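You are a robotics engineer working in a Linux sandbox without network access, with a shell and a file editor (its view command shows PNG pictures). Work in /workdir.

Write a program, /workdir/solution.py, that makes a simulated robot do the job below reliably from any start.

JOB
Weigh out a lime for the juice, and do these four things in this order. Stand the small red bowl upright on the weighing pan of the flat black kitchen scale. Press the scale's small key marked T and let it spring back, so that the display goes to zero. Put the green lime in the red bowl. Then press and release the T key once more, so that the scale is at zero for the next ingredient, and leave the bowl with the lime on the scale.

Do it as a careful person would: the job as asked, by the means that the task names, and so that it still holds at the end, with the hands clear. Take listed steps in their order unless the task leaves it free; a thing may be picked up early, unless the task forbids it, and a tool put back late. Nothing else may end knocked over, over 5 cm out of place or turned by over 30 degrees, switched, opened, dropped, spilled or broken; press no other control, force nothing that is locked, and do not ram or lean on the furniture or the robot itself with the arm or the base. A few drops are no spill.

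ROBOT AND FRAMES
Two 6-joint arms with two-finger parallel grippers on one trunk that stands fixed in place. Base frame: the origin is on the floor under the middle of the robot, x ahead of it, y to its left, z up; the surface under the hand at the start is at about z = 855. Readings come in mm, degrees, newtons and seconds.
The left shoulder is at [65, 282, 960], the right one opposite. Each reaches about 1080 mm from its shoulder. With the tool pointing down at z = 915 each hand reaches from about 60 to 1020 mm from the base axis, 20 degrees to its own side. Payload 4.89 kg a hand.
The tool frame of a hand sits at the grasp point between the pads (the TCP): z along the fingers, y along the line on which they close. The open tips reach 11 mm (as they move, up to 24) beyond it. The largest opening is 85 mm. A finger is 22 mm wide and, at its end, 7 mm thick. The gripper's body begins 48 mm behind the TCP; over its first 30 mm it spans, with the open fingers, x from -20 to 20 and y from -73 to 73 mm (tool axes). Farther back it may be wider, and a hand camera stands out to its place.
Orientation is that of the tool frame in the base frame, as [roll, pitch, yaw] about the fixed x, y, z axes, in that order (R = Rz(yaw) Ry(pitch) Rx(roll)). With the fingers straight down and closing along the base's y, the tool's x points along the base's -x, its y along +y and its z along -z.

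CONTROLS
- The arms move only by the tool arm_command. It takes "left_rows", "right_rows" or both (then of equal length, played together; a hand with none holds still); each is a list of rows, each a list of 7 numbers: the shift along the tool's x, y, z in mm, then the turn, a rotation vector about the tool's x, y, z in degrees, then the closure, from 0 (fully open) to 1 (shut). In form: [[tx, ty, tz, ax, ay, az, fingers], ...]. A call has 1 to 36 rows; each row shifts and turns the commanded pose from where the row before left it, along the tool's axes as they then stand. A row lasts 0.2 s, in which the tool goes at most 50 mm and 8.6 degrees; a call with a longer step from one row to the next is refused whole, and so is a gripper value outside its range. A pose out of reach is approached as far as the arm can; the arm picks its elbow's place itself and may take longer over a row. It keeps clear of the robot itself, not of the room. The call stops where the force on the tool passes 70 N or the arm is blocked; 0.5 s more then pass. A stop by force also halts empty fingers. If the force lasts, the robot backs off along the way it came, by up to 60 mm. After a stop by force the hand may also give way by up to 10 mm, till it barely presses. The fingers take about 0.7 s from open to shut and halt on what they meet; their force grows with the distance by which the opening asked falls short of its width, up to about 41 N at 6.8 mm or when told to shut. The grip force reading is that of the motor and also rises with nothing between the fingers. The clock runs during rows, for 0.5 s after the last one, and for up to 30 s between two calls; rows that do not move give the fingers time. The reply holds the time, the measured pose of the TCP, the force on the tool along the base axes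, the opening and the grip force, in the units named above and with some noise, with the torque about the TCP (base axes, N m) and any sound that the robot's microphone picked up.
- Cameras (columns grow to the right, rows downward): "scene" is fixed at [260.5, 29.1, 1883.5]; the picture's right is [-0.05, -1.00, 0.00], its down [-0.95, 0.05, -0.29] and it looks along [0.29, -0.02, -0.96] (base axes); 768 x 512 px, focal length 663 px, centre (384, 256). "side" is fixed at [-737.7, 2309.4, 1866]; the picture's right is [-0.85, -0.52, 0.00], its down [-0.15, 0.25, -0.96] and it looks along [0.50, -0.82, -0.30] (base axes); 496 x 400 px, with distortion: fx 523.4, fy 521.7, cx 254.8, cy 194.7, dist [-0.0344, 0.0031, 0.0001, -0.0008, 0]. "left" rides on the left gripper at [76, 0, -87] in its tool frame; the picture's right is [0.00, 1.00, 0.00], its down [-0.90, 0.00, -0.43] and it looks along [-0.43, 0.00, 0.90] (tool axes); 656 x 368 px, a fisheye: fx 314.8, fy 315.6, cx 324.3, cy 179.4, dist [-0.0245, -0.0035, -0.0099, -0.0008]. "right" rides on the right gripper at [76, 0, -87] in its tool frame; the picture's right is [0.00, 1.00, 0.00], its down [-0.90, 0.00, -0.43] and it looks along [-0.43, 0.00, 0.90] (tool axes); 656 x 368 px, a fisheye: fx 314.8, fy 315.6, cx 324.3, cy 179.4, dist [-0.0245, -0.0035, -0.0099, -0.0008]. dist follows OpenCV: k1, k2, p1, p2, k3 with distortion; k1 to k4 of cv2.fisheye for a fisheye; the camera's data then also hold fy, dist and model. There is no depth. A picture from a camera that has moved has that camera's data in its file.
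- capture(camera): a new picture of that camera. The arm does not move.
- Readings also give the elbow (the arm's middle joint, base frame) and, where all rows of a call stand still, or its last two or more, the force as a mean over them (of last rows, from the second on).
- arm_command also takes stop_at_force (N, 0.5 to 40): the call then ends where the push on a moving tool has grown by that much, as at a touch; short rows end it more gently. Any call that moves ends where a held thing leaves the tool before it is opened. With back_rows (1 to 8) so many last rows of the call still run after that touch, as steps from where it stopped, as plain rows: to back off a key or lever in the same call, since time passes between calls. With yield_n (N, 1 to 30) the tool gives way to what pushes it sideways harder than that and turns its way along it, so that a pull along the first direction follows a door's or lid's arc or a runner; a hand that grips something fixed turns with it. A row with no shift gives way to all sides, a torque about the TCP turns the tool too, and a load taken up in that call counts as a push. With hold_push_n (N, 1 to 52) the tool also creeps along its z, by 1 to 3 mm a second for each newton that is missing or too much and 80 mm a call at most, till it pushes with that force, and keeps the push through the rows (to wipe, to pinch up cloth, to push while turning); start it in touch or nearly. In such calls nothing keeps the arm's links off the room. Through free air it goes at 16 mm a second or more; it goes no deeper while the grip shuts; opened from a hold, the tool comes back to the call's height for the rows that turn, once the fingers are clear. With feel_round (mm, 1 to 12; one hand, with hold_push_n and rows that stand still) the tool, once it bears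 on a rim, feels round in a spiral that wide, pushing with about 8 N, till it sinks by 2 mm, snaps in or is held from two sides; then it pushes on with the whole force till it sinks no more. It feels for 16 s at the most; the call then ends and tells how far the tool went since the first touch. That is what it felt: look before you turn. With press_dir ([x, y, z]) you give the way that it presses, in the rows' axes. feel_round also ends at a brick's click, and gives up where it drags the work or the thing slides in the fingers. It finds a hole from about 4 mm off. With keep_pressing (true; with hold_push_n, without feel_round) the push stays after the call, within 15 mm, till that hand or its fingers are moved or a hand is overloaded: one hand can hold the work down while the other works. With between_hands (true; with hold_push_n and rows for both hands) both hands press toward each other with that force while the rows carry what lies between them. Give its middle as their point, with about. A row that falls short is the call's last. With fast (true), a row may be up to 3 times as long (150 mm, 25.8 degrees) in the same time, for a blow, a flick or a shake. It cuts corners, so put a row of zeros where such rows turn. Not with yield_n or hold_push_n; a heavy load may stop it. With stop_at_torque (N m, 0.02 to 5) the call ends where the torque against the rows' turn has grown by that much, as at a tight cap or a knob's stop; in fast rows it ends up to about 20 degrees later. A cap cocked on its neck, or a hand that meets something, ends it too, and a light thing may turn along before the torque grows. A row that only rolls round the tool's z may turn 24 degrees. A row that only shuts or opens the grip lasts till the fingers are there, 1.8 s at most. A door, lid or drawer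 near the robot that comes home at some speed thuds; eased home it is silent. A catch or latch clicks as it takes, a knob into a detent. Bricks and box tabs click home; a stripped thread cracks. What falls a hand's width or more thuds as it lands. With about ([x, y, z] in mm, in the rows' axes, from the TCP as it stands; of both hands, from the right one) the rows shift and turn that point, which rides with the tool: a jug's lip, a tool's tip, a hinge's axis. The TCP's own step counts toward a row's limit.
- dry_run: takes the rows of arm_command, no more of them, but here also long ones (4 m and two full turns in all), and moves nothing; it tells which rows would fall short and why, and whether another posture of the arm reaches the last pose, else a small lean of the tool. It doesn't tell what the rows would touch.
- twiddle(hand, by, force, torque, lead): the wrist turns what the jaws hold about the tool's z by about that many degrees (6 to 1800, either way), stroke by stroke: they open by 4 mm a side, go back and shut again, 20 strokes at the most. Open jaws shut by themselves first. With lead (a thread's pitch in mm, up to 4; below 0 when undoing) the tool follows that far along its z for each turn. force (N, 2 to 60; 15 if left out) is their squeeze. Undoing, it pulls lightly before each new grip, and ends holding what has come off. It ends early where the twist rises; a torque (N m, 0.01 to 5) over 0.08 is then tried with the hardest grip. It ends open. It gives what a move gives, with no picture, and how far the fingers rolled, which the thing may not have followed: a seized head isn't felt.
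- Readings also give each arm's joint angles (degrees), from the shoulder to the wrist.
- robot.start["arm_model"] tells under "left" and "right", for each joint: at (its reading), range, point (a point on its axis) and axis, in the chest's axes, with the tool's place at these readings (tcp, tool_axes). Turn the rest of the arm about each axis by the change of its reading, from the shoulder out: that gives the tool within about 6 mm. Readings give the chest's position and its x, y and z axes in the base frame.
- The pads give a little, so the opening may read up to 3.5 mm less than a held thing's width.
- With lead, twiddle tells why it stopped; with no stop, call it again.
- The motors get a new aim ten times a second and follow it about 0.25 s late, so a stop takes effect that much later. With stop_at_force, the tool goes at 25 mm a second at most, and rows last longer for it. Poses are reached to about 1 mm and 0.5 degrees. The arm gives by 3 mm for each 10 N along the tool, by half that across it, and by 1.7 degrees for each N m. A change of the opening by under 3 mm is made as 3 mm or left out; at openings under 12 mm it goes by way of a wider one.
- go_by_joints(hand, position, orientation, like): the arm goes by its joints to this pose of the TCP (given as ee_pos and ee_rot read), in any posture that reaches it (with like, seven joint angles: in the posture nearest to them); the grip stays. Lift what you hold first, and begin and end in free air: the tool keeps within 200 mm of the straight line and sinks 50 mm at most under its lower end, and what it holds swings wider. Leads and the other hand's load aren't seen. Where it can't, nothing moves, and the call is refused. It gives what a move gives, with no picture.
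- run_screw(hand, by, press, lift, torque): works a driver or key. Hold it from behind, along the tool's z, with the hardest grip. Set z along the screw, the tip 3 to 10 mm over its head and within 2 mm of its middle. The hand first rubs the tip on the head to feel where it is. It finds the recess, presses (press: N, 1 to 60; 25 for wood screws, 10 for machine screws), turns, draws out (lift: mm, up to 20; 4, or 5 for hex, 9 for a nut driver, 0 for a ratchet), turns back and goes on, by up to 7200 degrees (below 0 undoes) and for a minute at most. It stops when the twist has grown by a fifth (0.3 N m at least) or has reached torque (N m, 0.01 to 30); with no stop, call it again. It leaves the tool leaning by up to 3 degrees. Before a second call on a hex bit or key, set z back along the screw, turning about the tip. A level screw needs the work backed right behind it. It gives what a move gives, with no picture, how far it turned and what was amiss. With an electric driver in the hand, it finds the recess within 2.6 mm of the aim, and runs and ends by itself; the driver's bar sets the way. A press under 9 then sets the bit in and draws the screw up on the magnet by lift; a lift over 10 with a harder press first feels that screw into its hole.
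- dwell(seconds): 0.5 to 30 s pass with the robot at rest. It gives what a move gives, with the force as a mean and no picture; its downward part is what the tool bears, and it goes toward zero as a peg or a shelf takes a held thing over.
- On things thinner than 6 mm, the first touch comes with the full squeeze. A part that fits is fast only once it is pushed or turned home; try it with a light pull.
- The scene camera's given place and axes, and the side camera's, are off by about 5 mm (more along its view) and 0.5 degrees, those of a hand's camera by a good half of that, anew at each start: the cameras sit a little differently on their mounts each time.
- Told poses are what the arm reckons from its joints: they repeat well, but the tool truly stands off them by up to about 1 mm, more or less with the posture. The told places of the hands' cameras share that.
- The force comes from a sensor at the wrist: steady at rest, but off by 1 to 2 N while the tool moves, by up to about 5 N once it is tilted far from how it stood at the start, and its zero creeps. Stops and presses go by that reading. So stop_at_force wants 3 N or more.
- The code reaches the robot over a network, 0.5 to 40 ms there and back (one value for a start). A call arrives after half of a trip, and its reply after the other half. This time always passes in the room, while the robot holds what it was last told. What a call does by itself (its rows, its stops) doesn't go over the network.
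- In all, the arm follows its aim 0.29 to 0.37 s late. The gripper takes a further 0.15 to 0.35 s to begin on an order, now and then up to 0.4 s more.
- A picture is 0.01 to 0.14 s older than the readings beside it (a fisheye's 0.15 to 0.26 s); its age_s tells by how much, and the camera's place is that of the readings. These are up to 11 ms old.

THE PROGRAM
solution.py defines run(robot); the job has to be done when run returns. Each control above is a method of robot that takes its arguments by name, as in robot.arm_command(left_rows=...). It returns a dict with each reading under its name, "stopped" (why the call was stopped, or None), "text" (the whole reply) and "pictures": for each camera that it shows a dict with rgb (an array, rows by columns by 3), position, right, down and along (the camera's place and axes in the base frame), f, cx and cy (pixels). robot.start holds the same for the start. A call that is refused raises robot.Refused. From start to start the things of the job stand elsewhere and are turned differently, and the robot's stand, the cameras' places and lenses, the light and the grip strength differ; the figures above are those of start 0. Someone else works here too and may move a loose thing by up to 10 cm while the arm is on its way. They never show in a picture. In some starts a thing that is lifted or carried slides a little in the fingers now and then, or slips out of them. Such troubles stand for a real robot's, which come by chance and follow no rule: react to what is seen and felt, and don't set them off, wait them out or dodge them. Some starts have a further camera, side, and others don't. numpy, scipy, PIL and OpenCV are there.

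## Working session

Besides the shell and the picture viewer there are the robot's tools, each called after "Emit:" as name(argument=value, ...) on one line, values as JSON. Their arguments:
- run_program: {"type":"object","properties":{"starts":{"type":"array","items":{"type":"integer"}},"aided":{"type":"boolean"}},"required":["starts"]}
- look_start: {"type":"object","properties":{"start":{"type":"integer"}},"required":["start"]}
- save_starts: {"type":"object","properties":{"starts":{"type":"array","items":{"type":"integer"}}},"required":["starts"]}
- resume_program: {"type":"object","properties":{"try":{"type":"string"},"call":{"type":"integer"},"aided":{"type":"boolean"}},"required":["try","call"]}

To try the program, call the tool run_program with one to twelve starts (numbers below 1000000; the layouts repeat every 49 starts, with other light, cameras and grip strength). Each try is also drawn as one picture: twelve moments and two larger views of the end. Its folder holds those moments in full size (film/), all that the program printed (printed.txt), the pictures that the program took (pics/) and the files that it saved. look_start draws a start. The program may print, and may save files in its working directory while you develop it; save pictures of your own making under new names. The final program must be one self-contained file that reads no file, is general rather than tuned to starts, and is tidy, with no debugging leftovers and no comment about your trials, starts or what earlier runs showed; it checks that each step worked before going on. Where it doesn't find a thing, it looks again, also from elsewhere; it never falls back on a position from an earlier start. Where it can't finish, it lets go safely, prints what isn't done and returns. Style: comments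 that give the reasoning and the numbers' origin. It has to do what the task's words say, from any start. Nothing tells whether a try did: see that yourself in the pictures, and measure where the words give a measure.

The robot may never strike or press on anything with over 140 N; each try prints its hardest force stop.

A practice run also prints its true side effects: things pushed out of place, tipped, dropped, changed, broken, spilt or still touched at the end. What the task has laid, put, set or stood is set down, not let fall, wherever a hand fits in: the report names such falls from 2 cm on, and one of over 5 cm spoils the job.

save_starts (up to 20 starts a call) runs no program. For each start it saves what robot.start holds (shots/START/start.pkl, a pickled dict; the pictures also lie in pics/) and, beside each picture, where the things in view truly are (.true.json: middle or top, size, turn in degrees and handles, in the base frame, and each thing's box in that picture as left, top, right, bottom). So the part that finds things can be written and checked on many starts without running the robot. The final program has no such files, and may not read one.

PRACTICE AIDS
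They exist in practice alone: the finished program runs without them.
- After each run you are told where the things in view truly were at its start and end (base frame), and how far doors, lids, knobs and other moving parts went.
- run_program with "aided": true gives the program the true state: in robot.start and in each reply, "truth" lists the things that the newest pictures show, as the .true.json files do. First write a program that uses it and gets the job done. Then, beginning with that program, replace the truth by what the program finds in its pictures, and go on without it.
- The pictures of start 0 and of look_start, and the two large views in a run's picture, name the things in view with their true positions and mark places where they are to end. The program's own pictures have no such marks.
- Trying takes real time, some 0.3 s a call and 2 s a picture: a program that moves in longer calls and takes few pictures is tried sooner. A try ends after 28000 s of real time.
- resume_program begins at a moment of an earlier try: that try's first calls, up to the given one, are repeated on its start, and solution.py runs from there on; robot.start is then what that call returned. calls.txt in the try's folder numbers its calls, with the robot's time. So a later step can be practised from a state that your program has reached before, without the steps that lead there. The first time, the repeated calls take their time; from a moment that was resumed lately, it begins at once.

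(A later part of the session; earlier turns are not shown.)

```bash
cd /workdir && ls && ls runs && wc -l src/* && cat build.sh
```

```text
__pycache__
build.sh
cal.py
calp.py
common.py
ev.py
evp.py
fake.py
lg.sh
log.txt
mont.py
ov.py
ov2.py
pics
pv.py
rp.py
runs
shots
sim.py
solution.py
src
start0
summ.py
t1.py
t2.py
t3.py
t4.py
t5.py
t6.py
t7.py
t_ik.py
v
vv.py
004_start0
005_start2
006_start0
006_start13
006_start2
007_start0
007_start2
008_start62
008_start70
008_start73
008_start76
008_start85
008_start87
008_start88
008_start96
009_start62
010_start0
011_start0
012_start0
013_start62
014_start62
015_start0
016_start0
   277 src/a_geo.py
   218 src/b_motion.py
   174 src/c_kitchen.py
   341 src/c_see.py
   549 src/d_job.py
   424 src/old_job.py
    20 src/x_debug.py
    41 src/x_explore.py
    40 src/x_explore2.py
    36 src/x_pinch.py
    35 src/x_probe.py
    53 src/x_stub.py
  2208 total
#!/bin/sh
# build.sh        -> debug build ; build.sh final -> clean build
cd /workdir
if [ "$1" = final ]; then cat src/a_geo.py src/b_motion.py src/c_see.py src/c_kitchen.py src/d_job.py | grep -v '#DBG$' > solution.py
else cat src/a_geo.py src/b_motion.py src/c_see.py src/c_kitchen.py src/x_debug.py $1 src/d_job.py $2 > solution.py; fi
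```

```bash
cd /workdir && cat src/a_geo.py src/b_motion.py
```

```text
import collections
import itertools
import math

import cv2
import numpy as np
from scipy import ndimage
from scipy.optimize import least_squares, minimize
from scipy.spatial.transform import Rotation

COUNTER_Z = 855.0
UP = np.array([0.0, 0.0, 1.0])
BOWL_WALL = np.array([(0, 2.5), (23, 2.5), (39, 15.0), (47, 29.0)])


# ---------------------------------------------------------------------------
# Poses. A pose is a 4 x 4 matrix; most helpers also take stacks of them.
# ---------------------------------------------------------------------------

def grid(*axes):
    return np.array(list(itertools.product(*axes)), float)


def unit(v):
    v = np.asarray(v, float)
    return v / (np.linalg.norm(v, axis=-1, keepdims=True) + 1e-12)


def make_pose(rot, pos):
    rot, pos = np.asarray(rot, float), np.asarray(pos, float)
    pose = np.zeros(np.broadcast_shapes(rot.shape[:-2], pos.shape[:-1]) + (4, 4))
    pose[..., :3, :3], pose[..., :3, 3], pose[..., 3, 3] = rot, pos, 1.0
    return pose


def turn(axis, degrees):
    vector = np.radians(np.asarray(degrees, float))[..., None] * unit(axis)
    flat = Rotation.from_rotvec(vector.reshape(-1, 3)).as_matrix()
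    return flat.reshape(vector.shape[:-1] + (3, 3))


def flat_pose(x, y, yaw, z=0.0):
    return make_pose(turn(UP, yaw), np.stack(np.broadcast_arrays(x, y, z), -1))


def apply(pose, points):
    return np.asarray(points, float) @ np.swapaxes(pose[..., :3, :3], -1, -2) + (
        pose[..., None, :3, 3] if pose.ndim > 2 else pose[:3, 3])


def shifted(pose, vector):
    return make_pose(pose[..., :3, :3], pose[..., :3, 3] + vector)


def tool_rotation(heading, lean, roll):
    """Fingers down, leaning by `lean` toward `heading`, rolled about their own axis.

    With no roll the hand camera is on the side that faces away from the heading.
    """
    return turn(UP, heading) @ turn([0, 1, 0], 180.0 - np.asarray(lean, float)) @ turn(UP, roll)


def camera_pose(picture):
    return make_pose(Rotation.from_matrix(np.stack([picture[k] for k in ("right", "down", "along")], -1))
                     .as_matrix(), picture["position"])


def between(a, b, step_mm, step_deg):
    """Poses along the straight way from a (left out) to b."""
    vector = Rotation.from_matrix(a[:3, :3].T @ b[:3, :3]).as_rotvec()
    shift = b[:3, 3] - a[:3, 3]
    count = max(1, math.ceil(max(np.linalg.norm(shift) / step_mm,
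                                 math.degrees(np.linalg.norm(vector)) / step_deg)))
    part = np.arange(1, count + 1)[:, None] / count
    return make_pose(a[:3, :3] @ Rotation.from_rotvec(part * vector).as_matrix(),
                     a[:3, 3] + part * shift)


def pose_gap(a, b):
    """How far the hand's outermost parts (some 200 mm from the TCP) travel from a to b."""
    cosine = ((a[..., :3, :3] * b[..., :3, :3]).sum((-1, -2)) - 1) / 2
    return (np.linalg.norm(a[..., :3, 3] - b[..., :3, 3], axis=-1)
            + 200.0 * np.arccos(np.clip(cosine, -1, 1)))


# ---------------------------------------------------------------------------
# The robot's shape, as balls (x, y, z, radius)
# ---------------------------------------------------------------------------

def tip_reach(width):
    """How far the finger tips stand beyond the TCP: 11 mm open, 24 mm shut.

    Each finger swings on a link of 57 mm that stands out by 40 degrees when open.
    """
    sine = math.sin(math.radians(40)) - (85.0 - width) / 114.0
    return 11.0 + 57.0 * (math.sqrt(1 - sine ** 2) - math.cos(math.radians(40)))


def finger_balls(width):
    """Both fingers with their linkage, in the tool frame; the first 16 balls are the pads."""
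    tip, half = tip_reach(width), width / 2
    swing = math.radians(40) - math.asin(math.sin(math.radians(40)) - (85.0 - width) / 114.0)
    knuckle = np.array([30.6 + 31.7 * math.cos(swing - 0.12), -83.5 + 31.7 * math.sin(swing - 0.12)])
    outer, inner, root = np.array([half + 25, tip - 51]), np.array([half + 8, tip - 44]), np.array([13, -77])
    pads = [(x, side * (half + 3.5), tip - z, 4.0)
            for z in (3.5, 12, 21, 30) for x in (-7.5, 7.5) for side in (-1, 1)]
    links = []
    for side in (-1, 1):
        for y, z in np.linspace(knuckle, outer, 4):
            links += [(x, side * y, z, 9.0) for x in (-6, 6)]
        for y, z in np.linspace(root, inner, 3)[1:]:
            links += [(x, side * y, z, 9.0) for x in (-12, 12)]
        links += [(0, side * (half + 9), tip - 34, 9.0), (0, side * 36, -84, 16.0)]
    return np.array(pads + links)


# Wrist flange, gripper housing, the block on its back, and the camera on its bracket.
HOUSING_BALLS = np.array(
    [(0, 0, z, 40.0) for z in (-200, -180, -160, -140, -122)]
    + [(x, y, -105, 16.0) for x in (-16, 16) for y in (-16, 16)]
    + [(0, y, -80, 18.0) for y in (-15, 15)]
    + [(-49, y, z, 7.0) for y in (-13, 13) for z in (-109, -84)]
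    + [(48, 0, -115, 8.0), (62, 0, -109, 8.0)]
    + [(83 + x, y, -98 + z, 8.0) for y in (-7, 7) for x, z in ((11, -4), (4, 11), (-11, 4), (-4, -11))])


class ArmShape:
    """Kinematics of one arm in the posture of the start: elbow up, wrist not flipped.

    Joint angles are in radians and leave out the model's unused third joint.
    """

    def __init__(self, model, chest):
        points, axes = np.array(model["point"]), np.array(model["axis"])

        def across(v):
            return np.linalg.norm(v - axes[1] * (v @ axes[1]))

        self.base = points[0] + chest
        self.sense = np.sign(axes[0][2])
        self.offsets = (points - points[0]) @ axes[1]
        self.upper, self.fore = across(points[3] - points[1]), across(points[4] - points[3])
        self.wrist = abs((points[6] - points[5]) @ axes[5])
        self.tool = abs((model["tcp"] - points[5]) @ axes[6])
        limits = np.delete(np.array(model["range"]), 2, 0) + [3.0, -3.0]
        # Stay off the stretched elbow and the flat wrist, where the joints would race.
        limits[2, 0], limits[4] = 10.0, (14.0, 166.0)
        self.limits = np.radians(limits)

    def joints(self, poses):
        """The angles for tool poses; out of reach, the elbow's is below its limit."""
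        z = poses[..., :3, 2]
        reach = poses[..., :3, 3] - self.tool * z - self.base
        ratio = self.offsets[5] / np.hypot(reach[..., 0], reach[..., 1])
        heading = np.arctan2(reach[..., 1], reach[..., 0]) - np.arcsin(np.clip(ratio, -1, 1))
        ahead = np.stack([np.cos(heading), np.sin(heading), 0 * heading], -1)
        side = np.cross(UP, ahead)
        link = unit(np.cross(z, side))
        reach = reach - self.wrist * link
        out, high = (reach * ahead).sum(-1), reach[..., 2]
        cosine = (out ** 2 + high ** 2 - self.upper ** 2 - self.fore ** 2) / (2 * self.upper * self.fore)
        bend = np.arccos(np.clip(cosine, -1, 1))
        lift = np.arctan2(out, high) - np.arctan2(self.fore * np.sin(bend),
                                                  self.upper + self.fore * np.cos(bend))
        slope = np.arctan2(-link[..., 2], (link * ahead).sum(-1))
        back = -poses[..., :3, 0]
        roll = np.arctan2((np.cross(link, back) * z).sum(-1), (link * back).sum(-1))
        return np.stack([self.sense * heading, lift, bend, lift + bend - slope,
                         np.arccos(np.clip(self.sense * (z * side).sum(-1), -1, 1)), self.sense * roll], -1)

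    def place(self, joints):
        """The tool's pose, the links' balls, and the room in mm that the arm has from itself.

        A degree left to a joint's limit counts as 4 mm of that room.
        """
        heading, lift, bend, nod, yaw, roll = np.moveaxis(joints, -1, 0)[..., None]
        ahead = np.concatenate([np.cos(heading), self.sense * np.sin(heading), 0 * heading], -1)
        side = np.cross(UP, ahead)
        inner, outer = self.offsets[1] * side, self.offsets[3] * side
        elbow = self.base + self.upper * (np.sin(lift) * ahead + np.cos(lift) * UP)
        fore_end = elbow + self.fore * (np.sin(lift + bend) * ahead + np.cos(lift + bend) * UP)
        wrist2 = fore_end + self.offsets[5] * side
        link = np.cos(lift + bend - nod) * ahead - np.sin(lift + bend - nod) * UP
        wrist3 = wrist2 + self.wrist * link
        z = self.sense * np.cos(yaw) * side + np.sin(yaw) * np.cross(side, link)
        x = -np.cos(roll) * link - self.sense * np.sin(roll) * np.cross(z, link)
        pose = make_pose(np.stack([x, np.cross(z, x), z], -1), wrist3 + self.tool * z)

        # Start, end, radius and number of balls of each link, as they look in the pictures.
        # The forearm touches things some 26 mm sooner than its end looks.
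        fore_tip = fore_end + 26 * unit(fore_end - elbow)
        tubes = [(self.base + inner, elbow + inner, 62, 6), (elbow + inner / 2, elbow + outer, 62, 2),
                 (elbow + outer, fore_tip + outer, 48, 12), (fore_end + outer - 0.2 * inner, wrist2, 42, 6),
                 (wrist2 - 26 * link, wrist3, 42, 6), (wrist3 - 26 * z, wrist3 + 20 * z, 42, 3)]
        centres = np.concatenate([a[..., None, :] + (b - a)[..., None, :] * np.linspace(0, 1, count)[:, None]
                                  for a, b, _, count in tubes], -2)
        radii = np.concatenate([[radius] * count for _, _, radius, count in tubes])

        room = 4 * np.degrees(np.minimum(joints - self.limits[:, 0], self.limits[:, 1] - joints).min(-1))
        # With the wrist above the shoulder's axis, the arm's heading would be undecided.
        room = np.minimum(room, ((wrist3 - self.base) * ahead).sum(-1) - 110)
        hand = apply(pose, [(0, 0, -150), (0, 0, -70), (0, 0, 0), (62, 0, -100)])
        shoulder = self.base + 0 * inner
        for a, b, radius in ((shoulder + inner, elbow + inner, 62), (elbow + outer, fore_end + outer, 42),
                             (shoulder - 160 * UP, shoulder + 20 * UP, 70)):
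            span, offset = (b - a)[..., None, :], hand - a[..., None, :]
            part = np.clip((offset * span).sum(-1, keepdims=True) / (span ** 2).sum(-1, keepdims=True), 0, 1)
            room = np.minimum(room, np.linalg.norm(offset - part * span, axis=-1).min(-1) - radius - 45)
        return pose, centres, radii, room


# ---------------------------------------------------------------------------
# Obstacles: signed distance of points from simple solids
# ---------------------------------------------------------------------------

class Solid:
    """A gap to a solid counts `weight` times: what is well known and takes no harm may be passed closely."""

    weight = 1.0

    def weighted(self, weight):
        self.weight = weight
        return self

    def gaps(self, centres, radii):
        return self.weight * (self.distance(centres) - radii)


class Box(Solid):
    def __init__(self, pose, low, high):
        self.pose = pose
        self.middle, self.half = np.add(high, low) / 2, np.subtract(high, low) / 2

    def distance(self, points):
        over = np.abs((points - self.pose[:3, 3]) @ self.pose[:3, :3] - self.middle) - self.half
        x, y, z = over[..., 0], over[..., 1], over[..., 2]
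        outside = np.sqrt(np.maximum(x, 0) ** 2 + np.maximum(y, 0) ** 2 + np.maximum(z, 0) ** 2)
        return outside + np.minimum(np.maximum(np.maximum(x, y), z), 0)


class Post(Solid):
    """An upright cylinder; heights count from the counter."""

    def __init__(self, xy, radius, low, high):
        self.xy, self.radius = np.array(xy[:2], float), radius
        self.middle, self.half = COUNTER_Z + (low + high) / 2, (high - low) / 2

    def distance(self, points):
        out = np.hypot(points[..., 0] - self.xy[0], points[..., 1] - self.xy[1]) - self.radius
        over = np.abs(points[..., 2] - self.middle) - self.half
        return np.hypot(np.maximum(out, 0), np.maximum(over, 0)) + np.minimum(np.maximum(out, over), 0)


class Balls(Solid):
    def __init__(self, centres, radii):
        self.centres, self.radii = np.asarray(centres, float), np.asarray(radii, float)

    def distance(self, points):
        square = ((points ** 2).sum(-1)[..., None] + (self.centres ** 2).sum(-1)
                  - 2 * points @ self.centres.T)
        return (np.sqrt(np.maximum(square, 0)) - self.radii).min(-1)


class Dish(Solid):
    """The bowl as a shell of 5 mm, so that fingers can straddle its wall."""

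    def __init__(self, pose):
        self.pose = pose

    def distance(self, points):
        local = (points - self.pose[:3, 3]) @ self.pose[:3, :3]
        out, high = np.hypot(local[..., 0], local[..., 1]), local[..., 2]
        gaps = []
        for (r, z), (dr, dz) in zip(BOWL_WALL, np.diff(BOWL_WALL, axis=0)):
            part = np.clip(((out - r) * dr + (high - z) * dz) / (dr ** 2 + dz ** 2), 0, 1)
            gaps.append(np.hypot(out - r - part * dr, high - z - part * dz))
        return np.min(gaps, 0) - 2.5


# ---------------------------------------------------------------------------
# Free ways
# ---------------------------------------------------------------------------

# Millimetres that the hand travels for one radian of each joint, roughly.
JOINT_LEVERS = np.array([600.0, 600.0, 450.0, 260.0, 240.0, 110.0])


class Body:
    """An arm with its hand at one opening, and the balls of what it carries (tool frame)."""

    def __init__(self, shape, width, load=()):
        self.shape = shape
        self.local = np.vstack([finger_balls(np.clip(width, 0, 85)), HOUSING_BALLS, *load])

    def balls(self, joints):
        pose, centres, radii, room = self.shape.place(joints)
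        return (pose, np.concatenate([apply(pose, self.local[:, :3]), centres], -2),
                np.concatenate([self.local[:, 3], radii]), room)

    def gap(self, joints, solids):
        """The least free distance in mm from the solids and from the arm's own limits."""
        _, centres, radii, room = self.balls(joints)
        return np.min([room] + [solid.gaps(centres, radii).min(-1) for solid in solids], 0)

    def gap_at(self, poses, solids):
        return self.gap(self.shape.joints(poses), solids)

    def crowding(self, joints, solids, extra):
        """What a millimetre of way costs at each of the postures, and how that changes with them."""
        def cost(gap):
            # Steep near contact, so that the narrowest place decides; gentle far out.
            inside = np.minimum(gap, 0) / 6
            near, far = 300 * np.exp(-np.maximum(gap, 0) / 6), 3 * np.exp(-np.maximum(gap, -30) / 25)
            return near * (1 - inside + inside ** 2 / 2) + far, -near / 6 * (1 - inside) - far / 25

        nudge = 1e-4
        poses, centres, radii, room = self.balls(joints + nudge * np.eye(7, 6, -1)[:, None])
        plain = cost(room)[0] + (extra(poses) if extra else 0)
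        total, push = plain[0].copy(), np.zeros_like(centres[0])
        for solid in solids:
            gaps = solid.gaps(centres[0], radii)
            least = gaps.min(1)
            share = np.exp((least[:, None] - gaps) / 1.5)
            value, slope = cost(least - 1.5 * np.log(share.sum(1)))
            total += value
            weight = share * (slope / share.sum(1))[:, None]
            active = weight < -2e-4
            if active.any():
                probes = solid.gaps(centres[0][active] + 0.1 * np.eye(4, 3, -1)[:, None], 0.0)
                push[active] += weight[active][:, None] * (probes[1:] - probes[0]).T / 0.1
        change = plain[1:] - plain[0] + ((centres[1:] - centres[0]) * push).sum((-1, -2))
        return total, change.T / nudge

    def relax(self, guess, solids, extra=None):
        """Bends a guessed row of postures away from the solids while keeping it short."""
        way = resample(guess, 8.0)
        tight = 1 + 3 * (self.gap(way, solids) < 25)
        effort = np.concatenate([[0], np.cumsum(way_steps(way) * (tight[1:] + tight[:-1]) / 2)])
        count = int(np.clip(effort[-1] / 50, 10, 70))
        ticks = np.linspace(0, effort[-1], count)
        way = np.stack([np.interp(ticks, effort, column) for column in way.T], -1)
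        spacing = np.maximum(way_steps(way), 2.0)
        # Sine waves leave both ends in place, and bend long stretches as readily as short ones.
        orders = np.arange(1, min(count - 1, 32))
        waves = np.sin(np.pi * np.linspace(0, 1, count)[:, None] * orders) / orders

        def bent(values):
            return way + waves @ values.reshape(-1, 6) / JOINT_LEVERS

        def objective(values):
            postures = bent(values)
            crowd, slope = self.crowding(postures, solids, extra)
            steps = np.diff(postures, axis=0) * JOINT_LEVERS
            # Equal to a step's length at the first spacing; hurrying past a solid gains nothing.
            length = (spacing + (steps ** 2).sum(1) / spacing) / 2
            price = 1 + (crowd[1:] + crowd[:-1]) / 2
            pull = (price / spacing)[:, None] * steps
            gradient = slope / JOINT_LEVERS * np.convolve(length, [0.5, 0.5])[:, None]
            gradient[1:] += pull
            gradient[:-1] -= pull
            total = price @ length
            return 1e3 * math.log(total), 1e3 * (waves.T @ gradient).ravel() / total

        best = minimize(objective, np.zeros(6 * len(orders)), jac=True, method="L-BFGS-B",
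                        options={"maxiter": 120, "maxfun": 160, "ftol": 3e-6, "maxcor": 25})
        return bent(best.x)

    def find_way(self, start, goal, solids, outward, extra=None):
        """The roomiest way found between two postures, and its least gap.

        Each guess first draws back along `outward`, out from among the things, and crosses there.
        """
        ends = np.stack([start, goal])
        wanted = min(self.gap(ends, solids).min() - 2, 16)
        straight = resample(ends, 8.0)
        if extra is None and self.gap(straight, solids).min() > max(wanted, min(wanted + 14, 30)):
            return straight, wanted
        guesses, part = [], np.linspace(0, 1, 13)
        for back, rise, swing in itertools.product((60, 140, 220, 300), (20, 130), (0, -70, 70)):
            legs = []
            for end in ends:
                pose = self.shape.place(end)[0]
                drawn = make_pose(turn(UP, swing * part ** 3) @ pose[:3, :3],
                                  pose[:3, 3] + part[:, None] * (back * outward + rise * UP))
                joints = self.shape.joints(drawn)
                joints[0] = end
                usable = ((self.shape.place(joints[1:])[3] > 0)
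                          & (np.abs(np.diff(joints, axis=0)).max(1) < 1.0))
                legs.append(joints[:1 + int(np.cumprod(usable).sum())])
            guesses.append(resample(np.vstack([legs[0], legs[1][::-1]]), 20.0))
        guesses.append(resample(ends, 20.0))
        guesses.sort(key=lambda guess: (3 + np.maximum(10 - self.gap(guess, solids), 0)
                                        + (0.3 * extra(self.shape.place(guess)[0]) if extra else 0)).sum())
        best = None, -math.inf
        for guess in guesses[:2] + guesses[3:10:3]:
            for _ in range(2):
                guess = resample(self.relax(guess, solids, extra), 4.0)
                gap = self.gap(guess, solids).min()
                if gap > best[1]:
                    best = guess, gap
                if gap > wanted:
                    return best
            if best[1] > max(8, 0.7 * wanted):
                break
        return best


def way_steps(way):
    return np.linalg.norm(np.diff(way, axis=0) * JOINT_LEVERS, axis=1)


def resample(way, step):
    length = np.concatenate([[0], np.cumsum(way_steps(way) + 1e-9)])
    ticks = np.linspace(0, length[-1], max(3, math.ceil(length[-1] / step) + 1))
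    return np.stack([np.interp(ticks, length, column) for column in way.T], -1)


# ---------------------------------------------------------------------------
# Driving one hand
# ---------------------------------------------------------------------------

class Hand:
    def __init__(self, robot, side):
        self.robot, self.side = robot, side
        self.shape = ArmShape(robot.start["arm_model"][side], np.array(robot.start["chest position"]))
        # The poses of held things and their balls, in the tool frame.
        self.held, self.load = {}, []
        self.camera_fix, self.camera_offsets = np.eye(4), []
        self.read(robot.start)
        self.closure = float(np.clip(1 - self.width / 85, 0, 1))
        self.mount = np.linalg.inv(self.pose) @ camera_pose(robot.start["pictures"][side])

    def read(self, reply):
        angles = reply[self.side + "_ee_rot"]
        self.pose = make_pose(Rotation.from_euler("xyz", angles, degrees=True).as_matrix(),
                              reply[self.side + "_ee_pos"])
        self.joints = self.shape.joints(self.pose)
        self.width = float(reply[self.side + "_grip_width"])
        self.stopped = reply.get("stopped")

    def body(self, width=None):
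        return Body(self.shape, self.width if width is None else width, self.load)

    def as_solid(self):
        """The whole arm, roughly, as an obstacle for the other one."""
        pose, centres, radii, _ = self.shape.place(self.joints)
        return Balls([*centres[::2], *apply(pose, [(0, 0, -150), (15, 0, -70)])], [*radii[::2] + 15, 60, 105])

    def send(self, poses, **options):
        """One call whose rows lead through the given poses."""
        rows, last = [], self.pose
        for pose in poses:
            step = np.linalg.inv(last) @ pose
            vector = Rotation.from_matrix(step[:3, :3]).as_rotvec(degrees=True)
            rows.append([*map(float, step[:3, 3]), *map(float, vector), self.closure])
            last = pose
        reply = self.robot.arm_command(**{self.side + "_rows": rows}, **options)
        self.read(reply)

    def set_opening(self, width):
        self.closure = float(np.clip(1 - width / 85, 0, 1))
        self.send([self.pose] * 3)

    def slide(self, goal, step=8.0, **options):
        """A short straight move."""
        self.send(between(self.pose, goal, max(step, pose_gap(self.pose, goal) / 35), step / 2), **options)

    def follow(self, way, solids):
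        """Runs through a row of postures, slower where it is tight. False if it was stopped."""
        way = resample(way, 2.0)
        poses, gaps = self.shape.place(way)[0], self.body().gap(way, solids)
        shift = np.linalg.norm(np.diff(poses[:, :3, 3], axis=0), axis=1)
        swing = pose_gap(poses[:-1], poses[1:]) - shift
        # One measure for shift and turn: 42 of it in a row stay under both limits of a row.
        length = np.maximum.reduce([shift, 1.7 * swing, 0.6 * way_steps(way)]) + 1e-6
        # The motors lag and so cut corners; rows hardly longer than the gap keep that harmless.
        speed = np.clip(1.2 * gaps, 8.0, 30.0 if self.load else 42.0)
        speed[[0, -1]] = 4.0
        for k in [*range(len(length)), *reversed(range(len(length)))]:
            speed[k:k + 2] = np.minimum(speed[k:k + 2], math.sqrt(speed[k:k + 2].min() ** 2 + 16.0 * length[k]))
        clock = np.concatenate([[0], np.cumsum(2 * length / (speed[1:] + speed[:-1]))])
        ticks = np.linspace(0, clock[-1], max(2, math.ceil(clock[-1])) + 1)[1:]
        stops = np.round(np.interp(ticks, clock, np.arange(len(way)))).astype(int)
        # Where the gap is small, a touch ends the call at a few newtons.
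        tight = ndimage.maximum_filter1d(gaps[stops] < 12, 5)
        for stretch in np.split(np.arange(len(stops)), np.flatnonzero(np.diff(tight)) + 1):
            for part in np.array_split(stretch, math.ceil(len(stretch) / 36)):
                self.send(poses[stops[part]], **({"stop_at_force": 12.0} if tight[part[0]] else {}))
                if self.stopped or pose_gap(self.pose, poses[stops[part[-1]]]) > 12:
                    # Back off from whatever it was, by some 15 mm of the same way.
                    here = np.argmin(pose_gap(self.pose, poses))
                    self.send(poses[np.maximum(here - np.arange(2, 10, 2), 0)]
                              if pose_gap(self.pose, poses[here]) < 12 else [self.pose])
                    return False
        return True
```

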